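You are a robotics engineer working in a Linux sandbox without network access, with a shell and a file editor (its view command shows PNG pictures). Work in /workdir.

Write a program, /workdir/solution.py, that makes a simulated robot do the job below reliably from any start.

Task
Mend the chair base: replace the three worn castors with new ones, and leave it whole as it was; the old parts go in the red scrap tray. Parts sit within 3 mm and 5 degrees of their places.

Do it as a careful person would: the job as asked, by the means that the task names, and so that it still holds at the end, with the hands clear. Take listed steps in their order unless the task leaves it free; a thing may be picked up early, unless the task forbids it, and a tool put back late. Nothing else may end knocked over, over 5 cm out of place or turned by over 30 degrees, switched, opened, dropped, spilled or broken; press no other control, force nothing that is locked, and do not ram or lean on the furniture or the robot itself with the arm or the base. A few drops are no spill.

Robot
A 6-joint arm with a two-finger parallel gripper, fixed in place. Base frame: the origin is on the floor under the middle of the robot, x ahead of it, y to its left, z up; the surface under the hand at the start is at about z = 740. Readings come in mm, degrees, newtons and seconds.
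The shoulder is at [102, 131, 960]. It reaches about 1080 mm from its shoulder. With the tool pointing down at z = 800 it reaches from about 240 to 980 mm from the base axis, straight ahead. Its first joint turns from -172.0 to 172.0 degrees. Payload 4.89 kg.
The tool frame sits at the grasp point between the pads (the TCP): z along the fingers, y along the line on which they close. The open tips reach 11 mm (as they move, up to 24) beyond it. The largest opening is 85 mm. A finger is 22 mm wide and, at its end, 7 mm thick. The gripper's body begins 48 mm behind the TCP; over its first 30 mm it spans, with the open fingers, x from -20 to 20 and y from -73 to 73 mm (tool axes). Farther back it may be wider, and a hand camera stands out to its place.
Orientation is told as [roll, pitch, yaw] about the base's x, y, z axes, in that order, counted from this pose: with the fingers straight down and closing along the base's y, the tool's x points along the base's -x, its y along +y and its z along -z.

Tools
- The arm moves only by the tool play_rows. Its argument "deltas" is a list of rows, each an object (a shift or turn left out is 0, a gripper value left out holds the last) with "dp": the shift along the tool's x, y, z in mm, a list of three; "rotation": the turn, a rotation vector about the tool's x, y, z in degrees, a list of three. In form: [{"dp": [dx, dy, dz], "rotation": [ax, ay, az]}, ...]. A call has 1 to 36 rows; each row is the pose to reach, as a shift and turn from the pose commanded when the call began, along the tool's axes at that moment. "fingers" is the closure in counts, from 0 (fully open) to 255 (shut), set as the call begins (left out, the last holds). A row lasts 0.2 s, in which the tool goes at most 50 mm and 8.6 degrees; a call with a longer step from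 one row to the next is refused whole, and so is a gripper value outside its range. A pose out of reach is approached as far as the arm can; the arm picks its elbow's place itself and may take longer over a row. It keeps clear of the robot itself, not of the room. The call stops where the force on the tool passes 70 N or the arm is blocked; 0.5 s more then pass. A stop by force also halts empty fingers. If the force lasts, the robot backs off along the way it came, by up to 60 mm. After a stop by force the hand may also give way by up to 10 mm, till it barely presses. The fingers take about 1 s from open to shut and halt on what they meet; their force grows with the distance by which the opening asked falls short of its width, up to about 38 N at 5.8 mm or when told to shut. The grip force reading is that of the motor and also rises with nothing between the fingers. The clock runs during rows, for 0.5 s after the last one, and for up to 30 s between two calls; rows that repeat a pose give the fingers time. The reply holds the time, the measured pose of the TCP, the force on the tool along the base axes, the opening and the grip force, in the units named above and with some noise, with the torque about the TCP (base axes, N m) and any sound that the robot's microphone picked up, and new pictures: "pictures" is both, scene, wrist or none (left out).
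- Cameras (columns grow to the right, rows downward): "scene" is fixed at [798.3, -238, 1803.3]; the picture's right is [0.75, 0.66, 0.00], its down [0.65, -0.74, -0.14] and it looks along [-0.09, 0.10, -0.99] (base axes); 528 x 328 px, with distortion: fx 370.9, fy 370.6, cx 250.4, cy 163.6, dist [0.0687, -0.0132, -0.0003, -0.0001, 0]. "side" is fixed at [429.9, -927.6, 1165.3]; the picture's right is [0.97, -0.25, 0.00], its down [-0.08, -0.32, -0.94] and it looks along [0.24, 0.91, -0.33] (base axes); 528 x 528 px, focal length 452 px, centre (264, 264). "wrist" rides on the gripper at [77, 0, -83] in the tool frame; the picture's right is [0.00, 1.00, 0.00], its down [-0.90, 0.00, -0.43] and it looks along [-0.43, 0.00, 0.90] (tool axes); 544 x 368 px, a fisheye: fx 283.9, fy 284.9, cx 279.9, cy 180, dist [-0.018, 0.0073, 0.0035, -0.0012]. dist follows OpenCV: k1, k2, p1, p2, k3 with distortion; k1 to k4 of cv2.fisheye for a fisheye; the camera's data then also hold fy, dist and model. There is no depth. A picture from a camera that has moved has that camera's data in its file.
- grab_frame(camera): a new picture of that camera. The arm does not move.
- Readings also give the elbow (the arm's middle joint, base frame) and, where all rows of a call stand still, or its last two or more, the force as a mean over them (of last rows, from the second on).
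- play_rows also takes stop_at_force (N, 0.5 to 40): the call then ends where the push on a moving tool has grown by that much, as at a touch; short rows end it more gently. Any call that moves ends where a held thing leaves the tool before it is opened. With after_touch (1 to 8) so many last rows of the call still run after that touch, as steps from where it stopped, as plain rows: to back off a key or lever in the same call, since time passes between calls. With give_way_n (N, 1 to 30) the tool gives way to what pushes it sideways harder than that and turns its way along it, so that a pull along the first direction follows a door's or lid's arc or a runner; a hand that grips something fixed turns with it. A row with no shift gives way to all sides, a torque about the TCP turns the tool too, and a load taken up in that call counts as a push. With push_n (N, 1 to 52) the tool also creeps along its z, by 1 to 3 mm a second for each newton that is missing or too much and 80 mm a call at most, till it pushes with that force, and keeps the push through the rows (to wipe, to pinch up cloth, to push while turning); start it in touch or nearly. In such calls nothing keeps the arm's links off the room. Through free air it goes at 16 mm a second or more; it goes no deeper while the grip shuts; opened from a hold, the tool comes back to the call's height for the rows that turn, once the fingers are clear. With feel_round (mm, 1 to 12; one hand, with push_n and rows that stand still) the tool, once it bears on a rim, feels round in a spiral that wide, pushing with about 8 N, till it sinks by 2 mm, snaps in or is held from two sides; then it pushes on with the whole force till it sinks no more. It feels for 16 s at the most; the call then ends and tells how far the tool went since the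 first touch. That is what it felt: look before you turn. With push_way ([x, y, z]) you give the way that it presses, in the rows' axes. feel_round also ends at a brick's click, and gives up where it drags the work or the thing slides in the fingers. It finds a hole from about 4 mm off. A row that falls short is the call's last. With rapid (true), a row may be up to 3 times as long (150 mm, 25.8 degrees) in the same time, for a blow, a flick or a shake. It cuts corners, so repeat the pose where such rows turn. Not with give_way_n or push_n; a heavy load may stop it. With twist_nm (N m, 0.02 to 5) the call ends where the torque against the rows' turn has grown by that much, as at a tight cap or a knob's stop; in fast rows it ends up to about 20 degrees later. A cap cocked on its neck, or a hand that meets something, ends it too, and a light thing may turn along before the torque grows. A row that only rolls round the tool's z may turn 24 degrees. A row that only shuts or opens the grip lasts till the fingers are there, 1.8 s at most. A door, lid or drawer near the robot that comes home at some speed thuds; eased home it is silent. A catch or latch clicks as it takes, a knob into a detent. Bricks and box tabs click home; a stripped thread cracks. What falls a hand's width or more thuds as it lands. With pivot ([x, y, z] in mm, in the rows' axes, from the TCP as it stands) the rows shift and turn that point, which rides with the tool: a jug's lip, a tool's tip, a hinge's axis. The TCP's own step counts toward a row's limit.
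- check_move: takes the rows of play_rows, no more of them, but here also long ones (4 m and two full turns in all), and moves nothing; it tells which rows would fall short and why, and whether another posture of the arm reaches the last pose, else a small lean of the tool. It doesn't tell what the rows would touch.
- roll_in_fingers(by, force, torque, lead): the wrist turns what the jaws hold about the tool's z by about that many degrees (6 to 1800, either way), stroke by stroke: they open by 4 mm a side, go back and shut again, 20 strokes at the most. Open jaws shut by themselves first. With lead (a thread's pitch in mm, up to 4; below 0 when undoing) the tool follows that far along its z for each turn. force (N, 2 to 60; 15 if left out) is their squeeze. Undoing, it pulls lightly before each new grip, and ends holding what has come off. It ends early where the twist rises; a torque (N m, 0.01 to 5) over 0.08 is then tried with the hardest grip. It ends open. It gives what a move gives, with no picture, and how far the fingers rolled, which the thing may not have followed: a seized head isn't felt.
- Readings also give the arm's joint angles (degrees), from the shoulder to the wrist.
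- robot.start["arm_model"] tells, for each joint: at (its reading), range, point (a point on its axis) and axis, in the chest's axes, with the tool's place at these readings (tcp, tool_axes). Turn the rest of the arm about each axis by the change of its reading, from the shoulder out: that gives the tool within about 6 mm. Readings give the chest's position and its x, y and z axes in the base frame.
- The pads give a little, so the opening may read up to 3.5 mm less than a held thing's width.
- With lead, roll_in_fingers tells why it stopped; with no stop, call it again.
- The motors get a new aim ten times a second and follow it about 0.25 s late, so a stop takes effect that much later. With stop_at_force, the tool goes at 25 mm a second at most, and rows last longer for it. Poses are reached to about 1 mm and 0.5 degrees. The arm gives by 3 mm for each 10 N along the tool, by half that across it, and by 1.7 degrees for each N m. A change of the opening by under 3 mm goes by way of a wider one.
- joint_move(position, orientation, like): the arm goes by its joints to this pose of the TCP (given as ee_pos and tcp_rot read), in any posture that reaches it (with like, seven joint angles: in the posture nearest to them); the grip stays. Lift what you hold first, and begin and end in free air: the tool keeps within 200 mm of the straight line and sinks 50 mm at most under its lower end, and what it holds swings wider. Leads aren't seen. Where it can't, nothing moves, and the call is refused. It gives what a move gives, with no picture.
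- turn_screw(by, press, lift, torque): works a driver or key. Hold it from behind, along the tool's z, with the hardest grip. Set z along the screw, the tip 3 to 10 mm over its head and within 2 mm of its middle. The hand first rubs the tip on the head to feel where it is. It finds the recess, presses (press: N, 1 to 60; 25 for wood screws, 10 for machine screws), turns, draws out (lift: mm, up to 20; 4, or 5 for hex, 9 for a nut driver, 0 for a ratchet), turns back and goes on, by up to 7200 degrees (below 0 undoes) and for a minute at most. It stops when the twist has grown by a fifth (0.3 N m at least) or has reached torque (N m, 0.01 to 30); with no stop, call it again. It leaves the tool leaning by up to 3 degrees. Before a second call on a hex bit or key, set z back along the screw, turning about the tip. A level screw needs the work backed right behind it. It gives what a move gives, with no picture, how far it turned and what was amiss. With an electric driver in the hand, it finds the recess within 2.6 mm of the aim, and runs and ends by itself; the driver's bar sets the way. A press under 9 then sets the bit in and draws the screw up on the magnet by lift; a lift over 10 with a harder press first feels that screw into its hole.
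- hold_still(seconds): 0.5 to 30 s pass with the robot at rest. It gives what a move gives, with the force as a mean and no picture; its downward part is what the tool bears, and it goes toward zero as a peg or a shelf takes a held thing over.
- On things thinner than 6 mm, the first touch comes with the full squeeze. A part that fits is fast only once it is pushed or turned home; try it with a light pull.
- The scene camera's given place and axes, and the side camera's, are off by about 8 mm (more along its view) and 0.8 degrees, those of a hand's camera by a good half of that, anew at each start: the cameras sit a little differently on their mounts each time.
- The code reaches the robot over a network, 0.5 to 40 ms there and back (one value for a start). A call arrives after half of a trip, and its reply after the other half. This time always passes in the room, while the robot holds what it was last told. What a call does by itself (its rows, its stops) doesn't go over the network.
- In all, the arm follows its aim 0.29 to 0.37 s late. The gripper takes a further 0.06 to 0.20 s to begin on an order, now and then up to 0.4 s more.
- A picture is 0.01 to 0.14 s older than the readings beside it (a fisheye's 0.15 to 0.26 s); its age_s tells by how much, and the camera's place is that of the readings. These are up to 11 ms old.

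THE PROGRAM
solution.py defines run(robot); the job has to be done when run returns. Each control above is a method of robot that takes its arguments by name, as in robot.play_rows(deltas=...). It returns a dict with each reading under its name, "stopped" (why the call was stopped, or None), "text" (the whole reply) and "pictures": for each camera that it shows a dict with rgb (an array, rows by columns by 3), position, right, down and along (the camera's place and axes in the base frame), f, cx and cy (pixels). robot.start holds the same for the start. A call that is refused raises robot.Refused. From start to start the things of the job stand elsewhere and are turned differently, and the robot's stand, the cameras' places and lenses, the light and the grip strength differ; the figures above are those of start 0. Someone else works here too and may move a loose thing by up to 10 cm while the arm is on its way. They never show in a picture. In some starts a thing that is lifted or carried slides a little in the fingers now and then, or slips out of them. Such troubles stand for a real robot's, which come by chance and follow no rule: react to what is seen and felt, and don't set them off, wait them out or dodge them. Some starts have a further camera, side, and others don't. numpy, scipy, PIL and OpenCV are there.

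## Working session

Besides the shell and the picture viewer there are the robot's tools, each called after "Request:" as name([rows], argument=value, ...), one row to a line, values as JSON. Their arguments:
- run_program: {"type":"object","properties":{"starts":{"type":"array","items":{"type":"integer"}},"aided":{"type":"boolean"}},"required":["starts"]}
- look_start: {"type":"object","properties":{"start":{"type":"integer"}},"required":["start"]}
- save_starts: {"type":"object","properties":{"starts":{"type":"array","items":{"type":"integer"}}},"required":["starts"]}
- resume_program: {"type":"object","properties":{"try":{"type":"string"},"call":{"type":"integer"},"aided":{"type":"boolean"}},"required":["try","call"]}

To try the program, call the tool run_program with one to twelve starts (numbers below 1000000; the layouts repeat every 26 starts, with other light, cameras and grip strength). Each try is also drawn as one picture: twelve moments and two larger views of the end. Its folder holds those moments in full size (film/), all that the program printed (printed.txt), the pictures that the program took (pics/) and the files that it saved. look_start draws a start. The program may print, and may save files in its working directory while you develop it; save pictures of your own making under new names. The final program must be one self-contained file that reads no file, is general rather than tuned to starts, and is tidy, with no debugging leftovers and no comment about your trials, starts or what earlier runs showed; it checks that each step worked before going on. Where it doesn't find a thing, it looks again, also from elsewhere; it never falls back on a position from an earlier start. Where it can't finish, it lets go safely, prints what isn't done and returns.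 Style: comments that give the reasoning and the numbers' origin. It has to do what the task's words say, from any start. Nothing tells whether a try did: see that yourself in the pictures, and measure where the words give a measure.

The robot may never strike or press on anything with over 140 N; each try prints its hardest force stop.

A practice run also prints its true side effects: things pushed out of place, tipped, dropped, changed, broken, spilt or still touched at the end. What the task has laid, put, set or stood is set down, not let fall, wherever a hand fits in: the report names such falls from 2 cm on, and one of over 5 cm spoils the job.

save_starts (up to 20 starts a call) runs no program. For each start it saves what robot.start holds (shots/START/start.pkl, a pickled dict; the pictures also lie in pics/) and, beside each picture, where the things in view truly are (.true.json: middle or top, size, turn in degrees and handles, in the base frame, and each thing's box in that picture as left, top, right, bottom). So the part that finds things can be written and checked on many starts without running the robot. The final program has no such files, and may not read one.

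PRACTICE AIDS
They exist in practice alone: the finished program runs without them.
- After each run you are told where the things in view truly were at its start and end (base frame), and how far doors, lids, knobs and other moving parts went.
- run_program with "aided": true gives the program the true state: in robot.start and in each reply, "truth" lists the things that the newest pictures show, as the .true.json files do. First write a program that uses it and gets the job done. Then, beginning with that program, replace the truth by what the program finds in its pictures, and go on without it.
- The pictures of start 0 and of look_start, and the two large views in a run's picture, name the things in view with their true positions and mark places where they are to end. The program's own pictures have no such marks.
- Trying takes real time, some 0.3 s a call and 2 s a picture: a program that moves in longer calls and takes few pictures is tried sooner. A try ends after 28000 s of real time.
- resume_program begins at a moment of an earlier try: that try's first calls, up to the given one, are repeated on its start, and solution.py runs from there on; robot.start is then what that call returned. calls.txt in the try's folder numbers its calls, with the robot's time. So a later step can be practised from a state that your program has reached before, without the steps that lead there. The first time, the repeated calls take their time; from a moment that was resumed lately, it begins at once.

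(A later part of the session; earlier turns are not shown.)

View /workdir/dev/m_scene0.png

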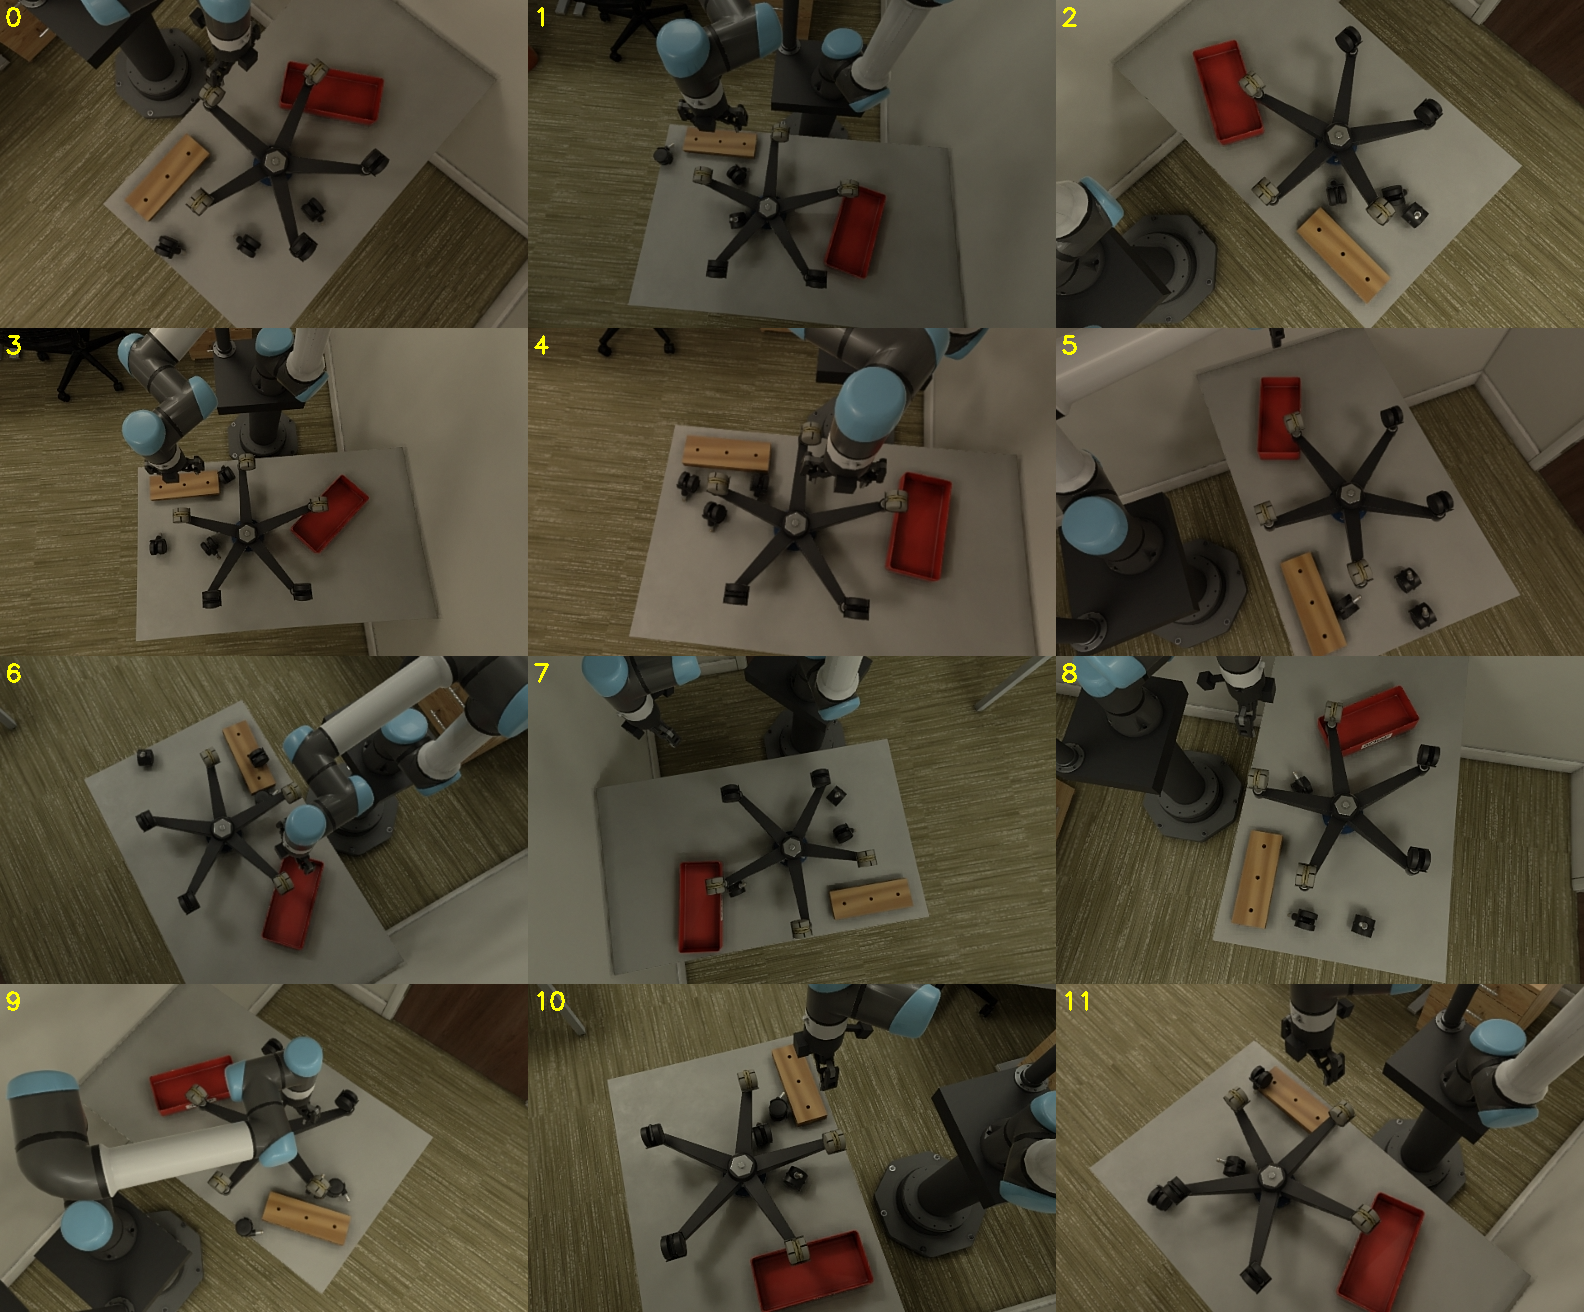

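View /workdir/dev/m_scene1.png

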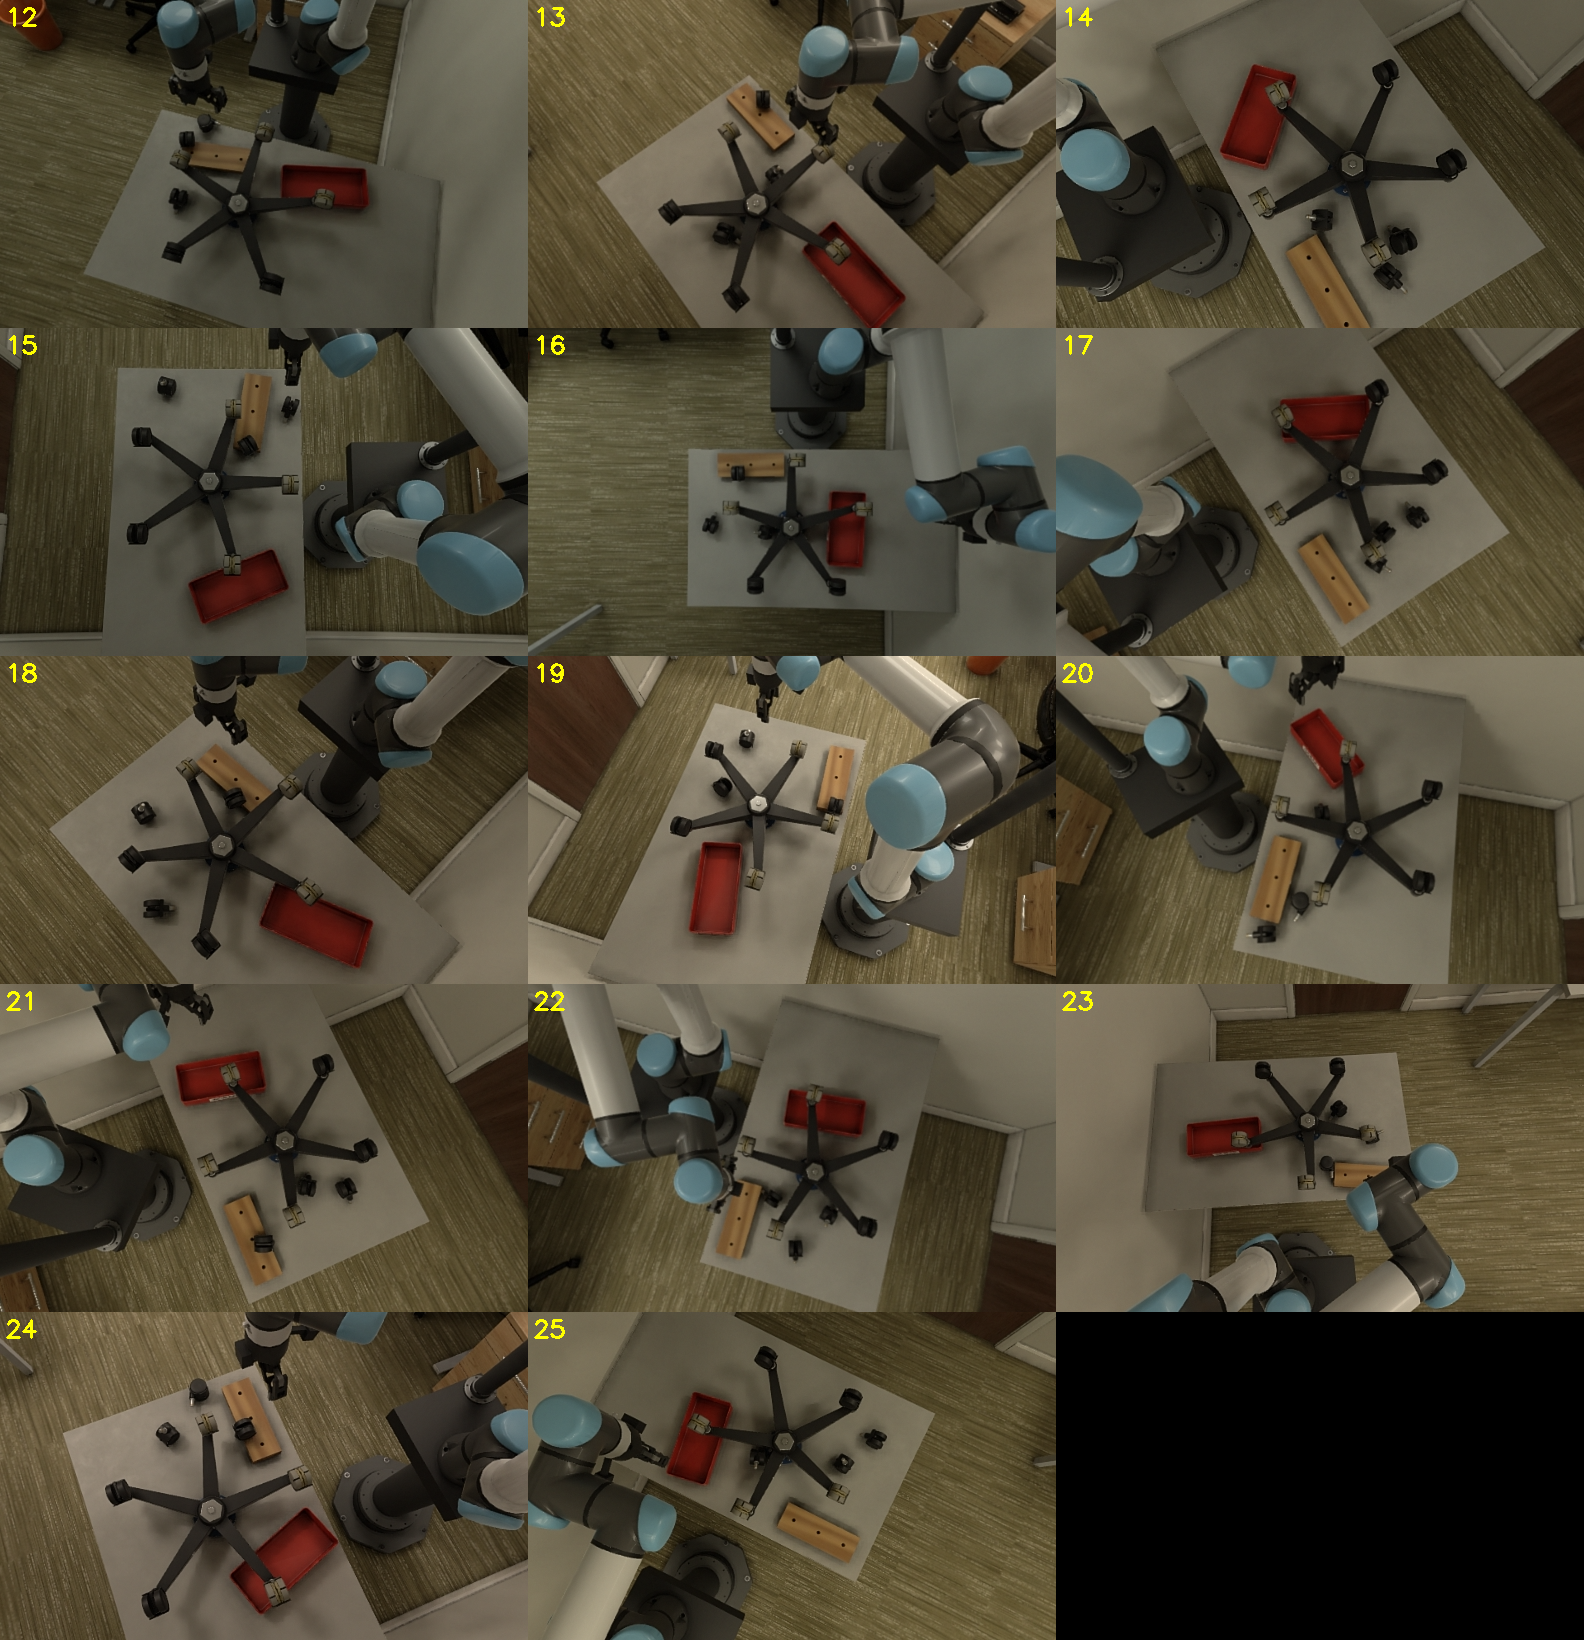

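View /workdir/dev/m_side0.png

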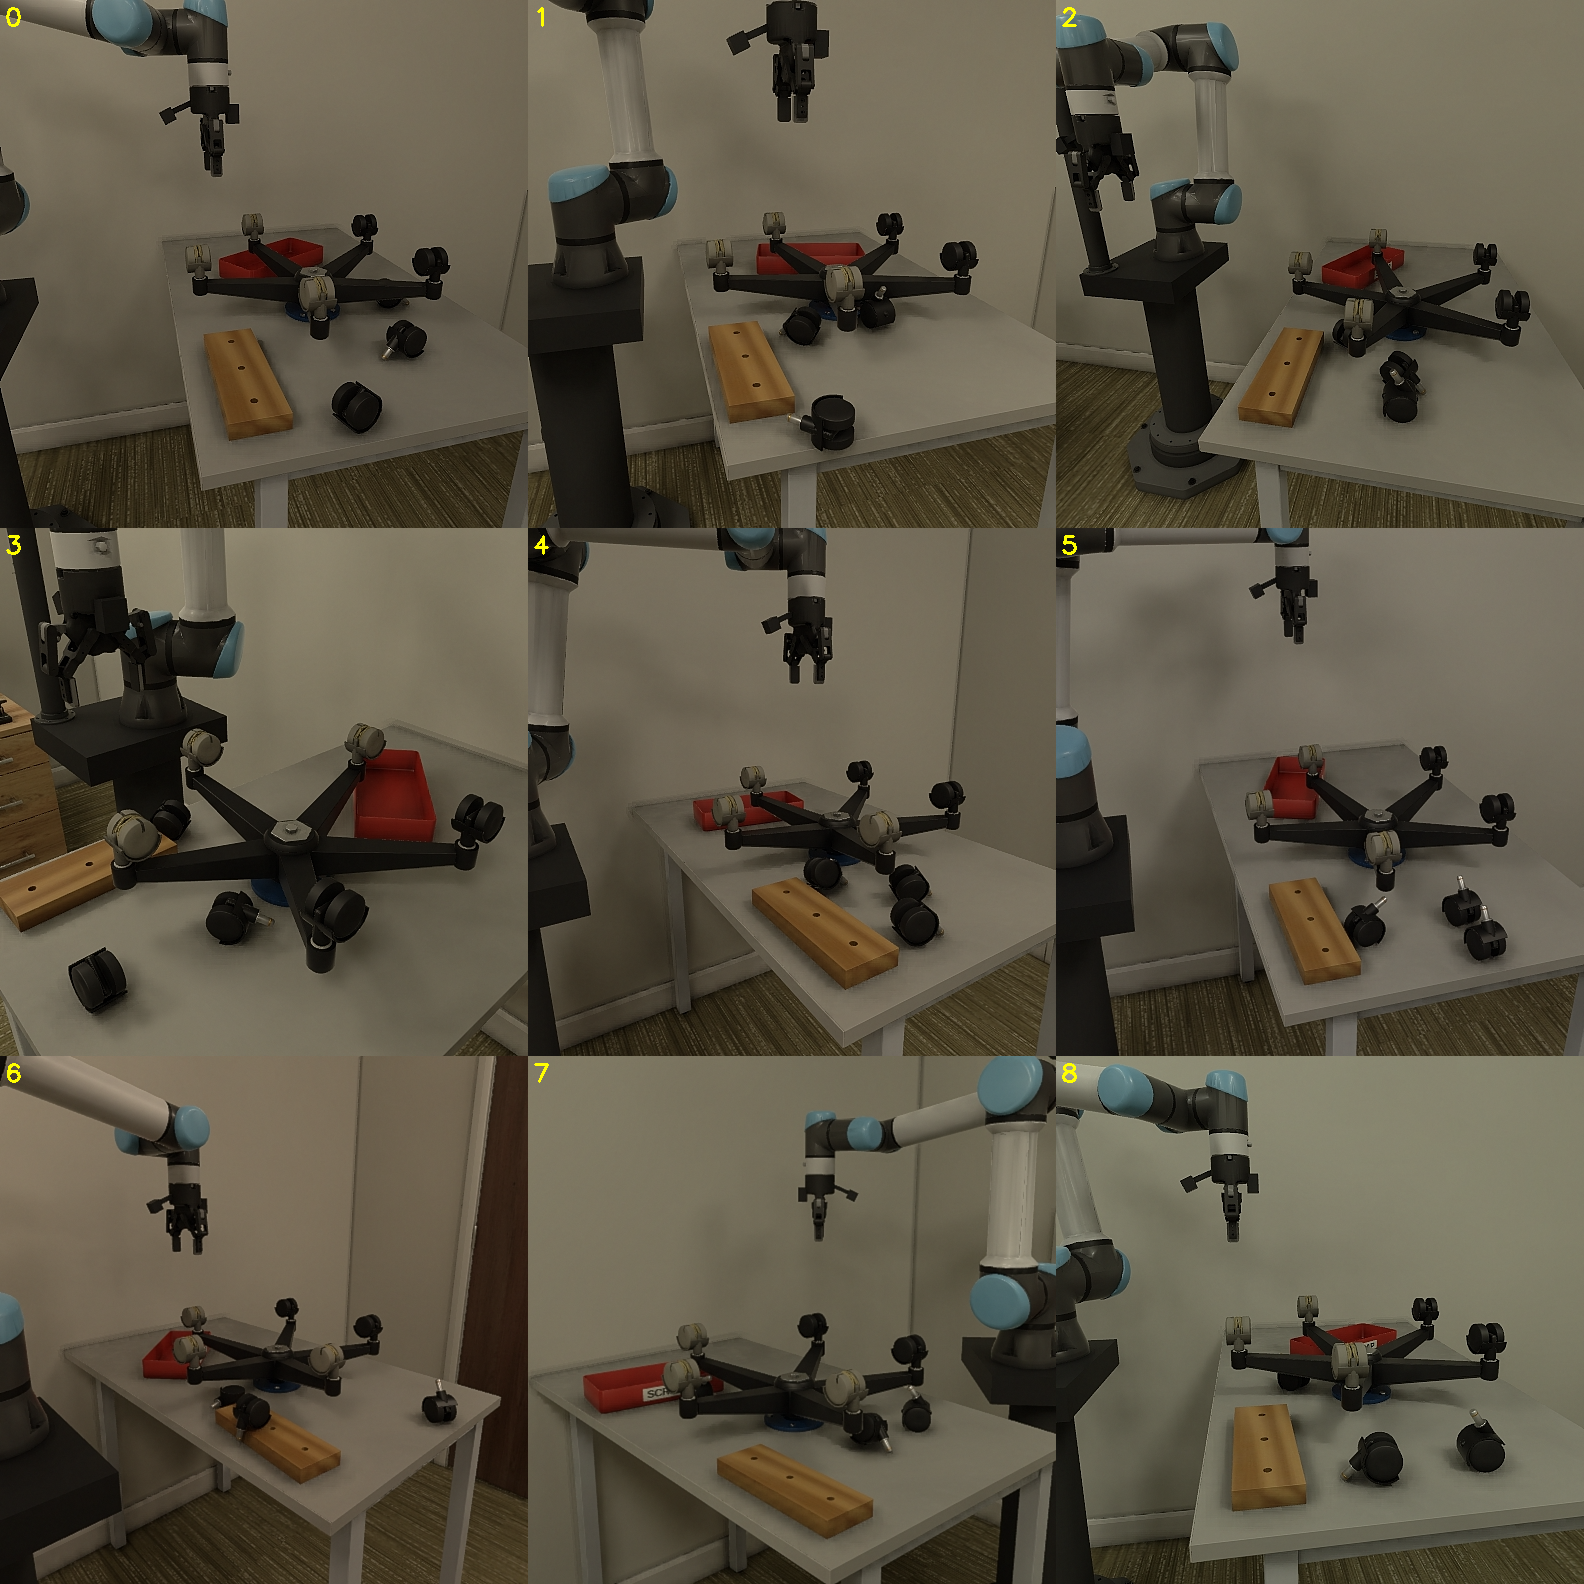

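```bash
cd /workdir; cat > dev/tt.py <<'E'
import json,numpy as np,glob
for i in range(26):
    T={}
    for f in glob.glob(f'shots/{i}/pics/*.true.json'):
        for t in json.load(open(f))['things']:
            T[(t['name'],tuple(t.get('centre',t.get('top'))))]=t
    T=list(T.values())
    mounted=[t for t in T if 'castor' in t['name'] and 'rack' not in t['name'] and t['centre'][2]>840]
    hub=np.mean([t['centre'] for t in mounted],0)
    print(i,'hub',hub.round(),len(mounted),'worn',[(t['centre'][:2],t['yaw']) for t in mounted if 'worn' in t['name']], set(t['centre'][2] for t in mounted), set(tuple(t['size']) for t in mounted))
    for t in T:
        if t['name']=='castor' and t['centre'][2]<=840:
            d=np.array(t['centre'])-hub
            print('      new',t['centre'],'yaw',t['yaw'],'tilt',t['tilt'],'r',int(np.hypot(*d[:2])), 'R',int(np.hypot(*t['centre'][:2])))
    print('      ',[(t['name'],t['centre'],t['yaw'],t['size']) for t in T if t['name'] in('red scrap tray','castor rack')], set(t['name'] for t in T)-{'castor','worn castor','scrap tray','red scrap tray','castor rack'})
E
python3 dev/tt.py | sed 's/\.0//g'
```

```text
0 hub [755. -67. 862.] 5 worn [([515, -67], -90), ([681, -295], -90), ([681, 161], -90)] {862} {(59, 46, 83)}
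      new [929, -111, 762] yaw -11 tilt 42 r 179 R 935
      new [691, -449, 762] yaw 19 tilt 42 r 387 R 824
      new [843, -303, 762] yaw -170 tilt 42 r 251 R 895
       [('red scrap tray', [741, 182, 765], -150, [280, 130, 50]), ('castor rack', [550, -310, 754], 0, [90, 256, 28])] set()
1 hub [ 555. -167.  862.] 5 worn [([315, -167], -90), ([481, -395], -90), ([481, 61], -90)] {862} {(59, 46, 83)}
      new [437, -301, 762] yaw 153 tilt 43 r 178 R 530
      new [387, -567, 763] yaw -136 tilt 90 r 433 R 686
      new [600, -290, 778] yaw 106 tilt 146 r 130 R 666
       [('castor rack', [322, -385, 754], -1, [90, 256, 28])] set()
2 hub [ 755. -217.  862.] 5 worn [([515, -217], -90), ([681, -445], -90), ([681, 11], -90)] {862} {(59, 46, 83)}
      new [653, -332, 762] yaw 58 tilt 42 r 153 R 732
      new [764, -450, 762] yaw -43 tilt 43 r 233 R 886
      new [752, -522, 778] yaw 3 tilt 146 r 305 R 915
       [] set()
3 hub [ 655. -117.  862.] 5 worn [([415, -117], -90), ([581, -345], -90), ([581, 111], -90)] {862} {(59, 46, 83)}
      new [420, -198, 762] yaw -143 tilt 43 r 248 R 464
      new [664, -456, 762] yaw -180 tilt 42 r 339 R 805
      new [696, -265, 764] yaw 37 tilt 71 r 153 R 744
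       [('castor rack', [451, -357, 754], 1, [90, 256, 28])] set()
4 hub [ 655. -217.  862.] 5 worn [([415, -217], -90), ([581, -445], -90), ([581, 11], -90)] {862} {(59, 46, 83)}
      new [644, -465, 762] yaw -30 tilt 43 r 248 R 794
      new [545, -353, 762] yaw 10 tilt 43 r 174 R 649
      new [563, -557, 762] yaw -15 tilt 42 r 352 R 791
       [('red scrap tray', [610, 102, 765], 172, [280, 130, 50])] set()
5 hub [655. -67. 862.] 5 worn [([415, -67], -90), ([581, -295], -90), ([581, 161], -90)] {862} {(59, 46, 83)}
      new [703, -437, 778] yaw -84 tilt 146 r 373 R 827
      new [542, -351, 773] yaw -166 tilt 117 r 305 R 645
      new [709, -343, 778] yaw -81 tilt 146 r 281 R 787
       [('red scrap tray', [567, 259, 765], 69, [280, 130, 50])] set()
6 hub [655. -17. 862.] 5 worn [([415, -17], -90), ([581, -245], -90), ([581, 211], -90)] {862} {(59, 46, 83)}
      new [765, -390, 778] yaw -119 tilt 146 r 388 R 858
      new [426, -197, 784] yaw 179 tilt 18 r 291 R 469
      new [471, -77, 763] yaw 109 tilt 90 r 193 R 477
       [('red scrap tray', [568, 264, 765], 44, [280, 130, 50])] set()
7 hub [585. 256. 862.] 5 worn [([755, 426], 135), ([476, 470], 135), ([799, 147], 135)] {862} {(59, 46, 83)}
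      new [346, 292, 778] yaw 174 tilt 146 r 241 R 452
      new [773, 199, 773] yaw -31 tilt 117 r 196 R 798
      new [427, 387, 762] yaw 162 tilt 43 r 205 R 576
       [] set()
8 hub [ 705. -167.  862.] 5 worn [([465, -167], -90), ([631, -395], -90), ([631, 61], -90)] {862} {(59, 46, 83)}
      new [566, -123, 773] yaw -46 tilt 117 r 145 R 579
      new [641, -497, 762] yaw 174 tilt 42 r 336 R 811
      new [794, -486, 778] yaw -8 tilt 146 r 331 R 930
       [('castor rack', [500, -410, 754], 0, [90, 256, 28]), ('red scrap tray', [736, 107, 765], 33, [280, 130, 50])] set()
9 hub [ 605. -167.  862.] 5 worn [([365, -167], -90), ([531, -395], -90), ([531, 61], -90)] {862} {(59, 46, 83)}
      new [327, -303, 763] yaw -136 tilt 90 r 309 R 445
      new [561, -389, 773] yaw -171 tilt 117 r 226 R 682
      new [582, -451, 763] yaw -24 tilt 90 r 284 R 736
       [('castor rack', [458, -423, 754], 21, [90, 256, 28])] set()
10 hub [ 755. -117.  862.] 5 worn [([515, -117], -90), ([681, -345], -90), ([681, 112], -90)] {862} {(59, 46, 83)}
      new [620, -74, 778] yaw -45 tilt 146 r 141 R 624
      new [678, -234, 762] yaw -90 tilt 42 r 140 R 717
      new [602, -300, 763] yaw -50 tilt 90 r 238 R 672
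       [('castor rack', [530, -362, 754], 2, [90, 256, 28])] set()
11 hub [ 655. -167.  862.] 5 worn [([415, -167], -90), ([581, -395], -90), ([581, 61], -90)] {862} {(59, 46, 83)}
      new [706, -307, 773] yaw 126 tilt 117 r 149 R 769
      new [884, -368, 762] yaw -166 tilt 42 r 304 R 957
      new [465, -441, 784] yaw 4 tilt 18 r 333 R 640
       [('castor rack', [432, -327, 754], 2, [90, 256, 28])] set()
12 hub [705. -67. 862.] 5 worn [([465, -67], -90), ([631, -295], -90), ([631, 161], -90)] {862} {(59, 46, 83)}
      new [434, -288, 763] yaw 171 tilt 90 r 349 R 520
      new [736, -289, 762] yaw 3 tilt 42 r 224 R 790
      new [524, -332, 781] yaw -161 tilt 8 r 320 R 620
       [('castor rack', [548, -218, 754], 8, [90, 256, 28])] set()
13 hub [ 705. -167.  862.] 5 worn [([465, -167], -90), ([631, -395], -90), ([631, 61], -90)] {862} {(59, 46, 83)}
      new [826, -183, 762] yaw 135 tilt 43 r 122 R 846
      new [587, -229, 778] yaw -4 tilt 146 r 133 R 630
      new [455, -457, 784] yaw -129 tilt 17 r 382 R 644
       [('castor rack', [493, -428, 754], -1, [90, 256, 28])] set()
14 hub [ 555. -217.  862.] 5 worn [([315, -217], -90), ([481, -445], -90), ([481, 11], -90)] {862} {(59, 46, 83)}
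      new [570, -446, 762] yaw 71 tilt 43 r 229 R 723
      new [498, -516, 764] yaw -73 tilt 71 r 304 R 717
      new [415, -302, 773] yaw -33 tilt 117 r 163 R 513
       [('red scrap tray', [424, 28, 765], -136, [280, 130, 50])] set()
15 hub [605. -67. 862.] 5 worn [([365, -67], -90), ([531, -295], -90), ([531, 161], -90)] {862} {(59, 46, 83)}
      new [758, -405, 778] yaw -105 tilt 146 r 371 R 859
      new [487, -206, 781] yaw 122 tilt 8 r 182 R 528
      new [352, -337, 762] yaw 69 tilt 42 r 370 R 487
       [('castor rack', [473, -329, 754], -9, [90, 256, 28])] set()
16 hub [ 605. -117.  862.] 5 worn [([365, -117], -90), ([531, -345], -90), ([531, 111], -90)] {862} {(59, 46, 83)}
      new [600, -442, 762] yaw 164 tilt 42 r 325 R 745
      new [631, -245, 773] yaw 82 tilt 117 r 130 R 676
      new [409, -335, 781] yaw 2 tilt 8 r 293 R 528
       [('red scrap tray', [613, 73, 765], -3, [280, 130, 50])] set()
17 hub [ 655. -117.  862.] 5 worn [([415, -117], -90), ([581, -345], -90), ([581, 111], -90)] {862} {(59, 46, 83)}
      new [766, -336, 764] yaw 93 tilt 71 r 245 R 836
      new [649, -335, 762] yaw 177 tilt 43 r 218 R 730
      new [588, -402, 773] yaw 114 tilt 117 r 292 R 712
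       [('castor rack', [450, -360, 754], 0, [90, 256, 28])] set()
18 hub [655. -17. 862.] 5 worn [([415, -17], -90), ([581, -245], -90), ([581, 211], -90)] {862} {(59, 46, 83)}
      new [743, -276, 778] yaw -9 tilt 146 r 273 R 792
      new [896, -39, 762] yaw 139 tilt 42 r 242 R 896
      new [531, -123, 780] yaw -18 tilt 7 r 163 R 545
       [('castor rack', [482, -169, 754], 4, [90, 256, 28])] set()
19 hub [555. -67. 862.] 5 worn [([315, -67], -90), ([481, -295], -90), ([481, 161], -90)] {862} {(59, 46, 83)}
      new [717, -133, 762] yaw -29 tilt 43 r 174 R 729
      new [686, -349, 778] yaw 8 tilt 146 r 310 R 769
      new [311, -165, 781] yaw 90 tilt 8 r 262 R 352
       [('castor rack', [333, -288, 754], 4, [90, 256, 28])] set()
20 hub [511. 345. 862.] 5 worn [([341, 175], -45), ([619, 131], -45), ([297, 454], -45)] {862} {(59, 46, 83)}
      new [396, 291, 762] yaw 153 tilt 42 r 126 R 491
      new [603, 63, 763] yaw 22 tilt 90 r 296 R 606
      new [614, -67, 764] yaw -120 tilt 71 r 424 R 617
       [('red scrap tray', [206, 441, 765], 0, [280, 130, 50])] set()
21 hub [ 380. -546.  862.] 5 worn [([211, -376], -135), ([166, -655], -135), ([489, -332], -135)] {862} {(59, 46, 83)}
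      new [274, -677, 762] yaw 11 tilt 42 r 168 R 730
      new [302, -798, 762] yaw -135 tilt 42 r 263 R 853
      new [60, -613, 784] yaw -67 tilt 18 r 327 R 615
       [('red scrap tray', [499, -290, 765], -58, [280, 130, 50])] set()
22 hub [ 605. -167.  862.] 5 worn [([365, -167], -90), ([531, -395], -90), ([531, 61], -90)] {862} {(59, 46, 83)}
      new [693, -322, 773] yaw 77 tilt 117 r 178 R 764
      new [617, -458, 762] yaw -73 tilt 42 r 291 R 768
      new [487, -309, 762] yaw 163 tilt 42 r 184 R 576
       [('castor rack', [400, -410, 754], 0, [90, 256, 28])] set()
23 hub [655. -67. 862.] 5 worn [([415, -67], -90), ([581, -295], -90), ([581, 161], -90)] {862} {(59, 46, 83)}
      new [485, -149, 763] yaw -92 tilt 90 r 188 R 507
      new [713, -210, 762] yaw 110 tilt 43 r 154 R 743
      new [600, -345, 773] yaw 105 tilt 117 r 283 R 692
       [('castor rack', [440, -304, 754], -7, [90, 256, 28])] set()
24 hub [ 755. -117.  862.] 5 worn [([515, -117], -90), ([681, -345], -90), ([681, 112], -90)] {862} {(59, 46, 83)}
      new [664, -495, 763] yaw -25 tilt 90 r 388 R 828
      new [799, -402, 778] yaw -157 tilt 146 r 288 R 894
      new [585, -325, 781] yaw 0 tilt 8 r 268 R 669
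       [('castor rack', [549, -360, 754], -1, [90, 256, 28])] set()
25 hub [705. -67. 862.] 5 worn [([465, -67], -90), ([631, -295], -90), ([631, 161], -90)] {862} {(59, 46, 83)}
      new [736, -279, 778] yaw -101 tilt 146 r 214 R 787
      new [618, -30, 773] yaw 21 tilt 117 r 94 R 618
      new [854, -338, 762] yaw 88 tilt 42 r 309 R 918
       [('red scrap tray', [600, 167, 765], -171, [280, 130, 50])] set()
```

```bash
cd /workdir; cat > dev/base.py <<'E'
import numpy as np, pickle, os, time
from scipy.spatial.transform import Rotation as Rot
R0=np.diag([-1.,1.,-1.])
def rot(rpy): return Rot.from_euler('xyz',rpy,degrees=True).as_matrix()@R0
def rv(v): return Rot.from_rotvec(np.radians(v)).as_matrix()
def unit(v):
    v=np.asarray(v,float); return v/np.linalg.norm(v)
class Arm:
    def __init__(s,robot):
        s.r=robot; s.log=[]; s.take(robot.start)
    def take(s,d):
        s.d=d; s.p=np.array(d['ee_pos'],float); s.R=rot(d['tcp_rot']); s.log.append(d); return d
    def go(s,p,R=None,step=30,turn=7,hold=1,**kw):
        R=s.R if R is None else R
        p=np.asarray(p,float)
        while True:
            dp=s.R.T@(p-s.p); dr=np.degrees(Rot.from_matrix(s.R.T@R).as_rotvec())
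            n=int(max(1,np.ceil(np.linalg.norm(dp)/step),np.ceil(np.linalg.norm(dr)/turn)))
            m=min(n,36-hold)
            rows=[dict(dp=list(dp*k/n),rotation=list(dr*k/n)) for k in range(1,m+1)]
            rows+=[rows[-1]]*hold
            d=s.take(s.r.play_rows(deltas=rows,**kw))
            if m==n or d['stopped']: return d
    def grip(s,c,n=6,**kw):
        return s.take(s.r.play_rows(deltas=[{'dp':[0,0,0]}]*n,fingers=c,**kw))
    def pic(s,cam='wrist'):
        d=s.r.grab_frame(camera=cam); s.log.append(d); return d
    def save(s,name='log.pkl'):
        pickle.dump(s.log,open(name,'wb'))
    def say(s,tag=''):
        d=s.d; print(tag,d['t'],d['ee_pos'],d['tcp_rot'],'F',d['ft_force'],'T',d['wrist_torque'],'w',d['grip_width'],d['grasp_force'],d['stopped'], [l for l in d['text'].split('\n') if 'sound' in l.lower() or 'hear' in l.lower()])
CAM=np.array([77.,0,-83]); ALONG=unit([-0.43,0,0.9])
def view(target,dist,rpy):
    R=rot(rpy); return np.asarray(target,float)-R@(CAM+ALONG*dist),R
E
cat dev/base.py > solution.py; cat >> solution.py <<'E'
def run(robot):
    a=Arm(robot)
    print(os.getcwd(), os.cpu_count())
    print([k for k in dir(robot) if not k.startswith('_')])
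    c=[691,-449,762]
    a.go([600,-400,1050]); print(a.d['text'])
    for rpy,dist in [([0,0,0],180),([0,25,0],180),([0,-25,0],180),([0,-40,-70],170),([0,0,-70],170),([0,25,-70],170),([0,-40,20],170),([0,0,60],170),([0,25,110],170),([0,-40,-140],170)]:
        p,R=view(c,dist,rpy)
        a.go(a.p*[1,1,0]+[0,0,980]); a.go([p[0],p[1],980],R); a.go(p,R,hold=2); a.say(rpy); d=a.pic()
    print(d['text']); print(d.keys())
    a.go(a.p*[1,1,0]+[0,0,1000])
    c=[515,-67,870]
    for rpy,dist in [([0,0,0],190),([0,25,0],180),([0,-45,0],170),([0,-45,90],170),([0,0,90],190),([0,-45,-90],170),([0,-45,45],170)]:
        p,R=view(c,dist,rpy)
        a.go(a.p*[1,1,0]+[0,0,1020]); a.go([p[0],p[1],1020],R); a.go(p,R,hold=2); a.say(rpy); d=a.pic()
    a.go(a.p*[1,1,0]+[0,0,1000])
    a.save()
E
```

```text
(no output)
```

Request:
run_program(starts=[0], aided=true)

```text
start 0: the program ran to its end; ended at 113 s after 71 calls; force stops 0; side effects: none; picture: runs/004_start0/film.png
truly, at the start (base frame, mm): castor middle [929.0, -111.0, 762.0], turned -11.0 degrees; castor middle [691.0, -449.0, 762.0], turned 19.0 degrees; castor middle [949.0, -208.0, 862.0], turned -90.0 degrees; castor middle [949.0, 74.0, 862.0], turned -90.0 degrees; castor middle [843.0, -303.0, 762.0], turned -170.0 degrees; worn castor middle [515.0, -67.0, 862.0], turned -90.0 degrees; worn castor middle [681.0, -295.0, 862.0], turned -90.0 degrees; worn castor middle [681.0, 161.0, 862.0], turned -90.0 degrees; scrap tray top [741.0, 182.0, 744.0], turned -150.0 degrees; red scrap tray middle [741.0, 182.0, 765.0], turned -150.0 degrees; castor rack middle [550.0, -310.0, 754.0], turned 0.0 degrees
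truly, at the end (base frame, mm): castor middle [929.0, -111.0, 762.0], turned -11.0 degrees; castor middle [691.0, -449.0, 762.0], turned 19.0 degrees; castor middle [949.0, -208.0, 862.0], turned -90.0 degrees; castor middle [949.0, 74.0, 862.0], turned -90.0 degrees; castor middle [843.0, -303.0, 762.0], turned -170.0 degrees; worn castor middle [515.0, -67.0, 862.0], turned -90.0 degrees; worn castor middle [681.0, -295.0, 862.0], turned -90.0 degrees; worn castor middle [681.0, 161.0, 862.0], turned -90.0 degrees; scrap tray top [741.0, 182.0, 744.0], turned -150.0 degrees; castor rack middle [550.0, -310.0, 754.0], turned 0.0 degrees
: 3.5
ee_pos: [599.2, -400.4, 1049.7]
tcp_rot: [0.0, 0.0, 0.0]
ft_force: [0.3, 0.5, -0.1]
wrist_torque: [0.02, -0.01, 0.0]
grip_width: 85.3
grasp_force: 0.1
joint angles: [-48.1, 23.6, 0.0, 74.8, 98.4, 90.0, -48.1]
elbow: [180.9, -121.8, 1351.6]
joints allow a turn about the tool's z of: [220.0, -120.0]
chest position: [0.1, 0.1, 959.9]
chest axes: [[1.0, -0.0001, 0.0], [0.0001, 1.0, 0.0], [0.0, 0.0, 1.0]]
[0, 0, 0] 8.7 [690.7, -450.3, 841.0] [0.0, 0.0, 0.0] F [-0.8, 0.7, 0.4] T [-0.02, -0.02, 0.03] w 85.3 0.0 None []
[0, 25, 0] 14.2 [722.4, -449.0, 834.7] [0.2, 25.1, 0.2] F [-0.3, 0.0, 0.5] T [-0.01, -0.01, 0.01] w 85.3 0.2 None []
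[0, -25, 0] 20.3 [658.4, -449.2, 832.8] [-0.1, -25.1, 0.3] F [-0.7, -0.4, -0.1] T [0.0, 0.04, -0.04] w 85.3 0.0 None []
[0, -40, -70] 27.5 [676.9, -410.8, 823.3] [1.1, -38.3, -70.5] F [-0.5, -4.3, 10.8] T [1.22, 0.13, 0.15] w 85.3 0.0 None []
[0, 0, -70] 33.8 [692.4, -451.2, 832.9] [0.0, 0.0, -70.1] F [0.0, 0.5, -1.4] T [-0.01, -0.01, -0.02] w 85.3 0.0 None []
[0, 25, -70] 39.8 [700.8, -480.7, 823.8] [-0.1, 25.0, -70.1] F [0.3, -0.4, 0.6] T [-0.03, -0.01, -0.01] w 85.3 0.0 None []
[0, -40, 20] 47.9 [651.1, -462.9, 818.4] [0.3, -40.2, 19.5] F [0.0, -0.1, 0.1] T [0.03, 0.01, 0.01] w 85.3 0.0 None []
[0, 0, 60] 54.7 [693.2, -445.6, 831.7] [0.0, 0.1, 60.0] F [-0.2, 0.6, -0.7] T [0.03, -0.04, -0.01] w 85.3 0.1 None []
[0, 25, 110] 61.3 [679.5, -418.2, 824.1] [0.0, 25.0, 110.1] F [0.1, 0.1, -0.2] T [0.0, -0.01, 0.05] w 85.3 0.1 None []
[0, -40, -140] 66.0 [691.2, -416.9, 978.2] [12.4, 11.4, 135.9] F [-0.7, -0.1, 0.0] T [-0.03, 0.03, 0.0] w 85.3 0.1 None []
taken
dict_keys(['stopped', 'text', 'taken', 'truth', 'pictures'])
[0, 0, 0] 74.7 [510.7, -67.5, 958.6] [0.1, 0.0, 0.0] F [0.2, 0.0, -1.3] T [-0.02, -0.04, 0.0] w 85.3 0.0 None []
[0, 25, 0] 79.5 [547.7, -67.4, 943.0] [0.1, 25.1, 0.0] F [-0.3, -0.1, 0.5] T [0.0, 0.02, 0.01] w 85.3 0.0 None []
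[0, -45, 0] 85.5 [467.0, -66.8, 930.7] [0.2, -45.2, 0.0] F [-0.5, 0.2, 0.3] T [-0.01, -0.01, -0.01] w 85.3 0.1 None []
[0, -45, 90] 92.4 [514.4, -114.9, 923.1] [-0.1, -45.1, 89.7] F [0.0, 0.4, 0.1] T [-0.05, 0.02, 0.03] w 85.3 0.0 None []
[0, 0, 90] 98.0 [515.0, -72.7, 958.1] [0.1, -0.2, 90.4] F [-0.2, -0.4, 0.1] T [0.01, -0.01, 0.02] w 85.3 0.2 None []
[0, -45, -90] 103.6 [515.1, -45.7, 1018.8] [24.1, -18.6, 164.6] F [0.8, -0.2, 0.1] T [0.01, 0.0, -0.01] w 85.3 0.0 None []
[0, -45, 45] 111.5 [482.1, -99.3, 921.9] [0.0, -45.1, 45.1] F [-1.0, -0.4, 0.3] T [0.03, 0.02, -0.02] w 85.3 0.1 None []
```

```bash
cd /workdir; ls runs/004_start0 runs/004_start0/pics | head -70; head -3 runs/004_start0/printed.txt; head -5 runs/004_start0/calls.txt | cut -c1-300; cat > dev/sheet.py <<'E'
import sys,cv2,numpy as np,glob
def sheet(ims,name,cols=3,labels=None):
    h=max(i.shape[0] for i in ims);w=max(i.shape[1] for i in ims)
    rows=(len(ims)+cols-1)//cols
    M=np.zeros((rows*h,cols*w,3),np.uint8)
    for k,im in enumerate(ims):
        im=im.copy()
        cv2.putText(im,str(labels[k] if labels else k),(3,16),0,0.55,(0,255,255),1)
        M[k//cols*h:k//cols*h+im.shape[0],k%cols*w:k%cols*w+im.shape[1]]=im
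    cv2.imwrite(name,M)
def gam(im,g=0.6): return (255*(im/255.)**g).astype(np.uint8)
E
python3 - <<'E'
import sys; sys.path.insert(0,'dev')
from sheet import *
fs=sorted(glob.glob('runs/004_start0/pics/*wrist.png'))
print(fs)
ims=[gam(cv2.imread(f)) for f in fs]
ims=[cv2.resize(i[90:270,190:370],None,fx=2.2,fy=2.2,interpolation=cv2.INTER_CUBIC) for i in ims]
sheet([ims[k] for k in (1,2,3,4,5,6,7,8,9,11,12,13,14,15,17)],'dev/a.png',4)
cv2.imwrite('dev/b.png',cv2.resize(gam(cv2.imread(fs[11])),None,fx=2,fy=2,interpolation=cv2.INTER_CUBIC))
E
```

```text
runs/004_start0:
calls.txt
film
film.png
log.pkl
pics
printed.txt
solution.py

runs/004_start0/pics:
000_scene.json
000_scene.png
000_side.json
000_side.png
000_wrist.json
000_wrist.png
006_wrist.json
006_wrist.png
011_wrist.json
011_wrist.png
016_wrist.json
016_wrist.png
021_wrist.json
021_wrist.png
026_wrist.json
026_wrist.png
031_wrist.json
031_wrist.png
036_wrist.json
036_wrist.png
041_wrist.json
041_wrist.png
046_wrist.json
046_wrist.png
051_wrist.json
051_wrist.png
057_wrist.json
057_wrist.png
062_wrist.json
062_wrist.png
067_wrist.json
067_wrist.png
072_wrist.json
072_wrist.png
077_wrist.json
077_wrist.png
082_wrist.json
082_wrist.png
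087_wrist.json
087_wrist.png
/workdir/runs/004_start0 2
['Refused', 'start']
t: 3.5
1 3.5 s play_rows
2 5.0 s play_rows
3 6.7 s play_rows
4 8.7 s play_rows
5 8.7 s grab_frame
['runs/004_start0/pics/000_wrist.png', 'runs/004_start0/pics/006_wrist.png', 'runs/004_start0/pics/011_wrist.png', 'runs/004_start0/pics/016_wrist.png', 'runs/004_start0/pics/021_wrist.png', 'runs/004_start0/pics/026_wrist.png', 'runs/004_start0/pics/031_wrist.png', 'runs/004_start0/pics/036_wrist.png', 'runs/004_start0/pics/041_wrist.png', 'runs/004_start0/pics/046_wrist.png', 'runs/004_start0/pics/051_wrist.png', 'runs/004_start0/pics/057_wrist.png', 'runs/004_start0/pics/062_wrist.png', 'runs/004_start0/pics/067_wrist.png', 'runs/004_start0/pics/072_wrist.png', 'runs/004_start0/pics/077_wrist.png', 'runs/004_start0/pics/082_wrist.png', 'runs/004_start0/pics/087_wrist.png']
```

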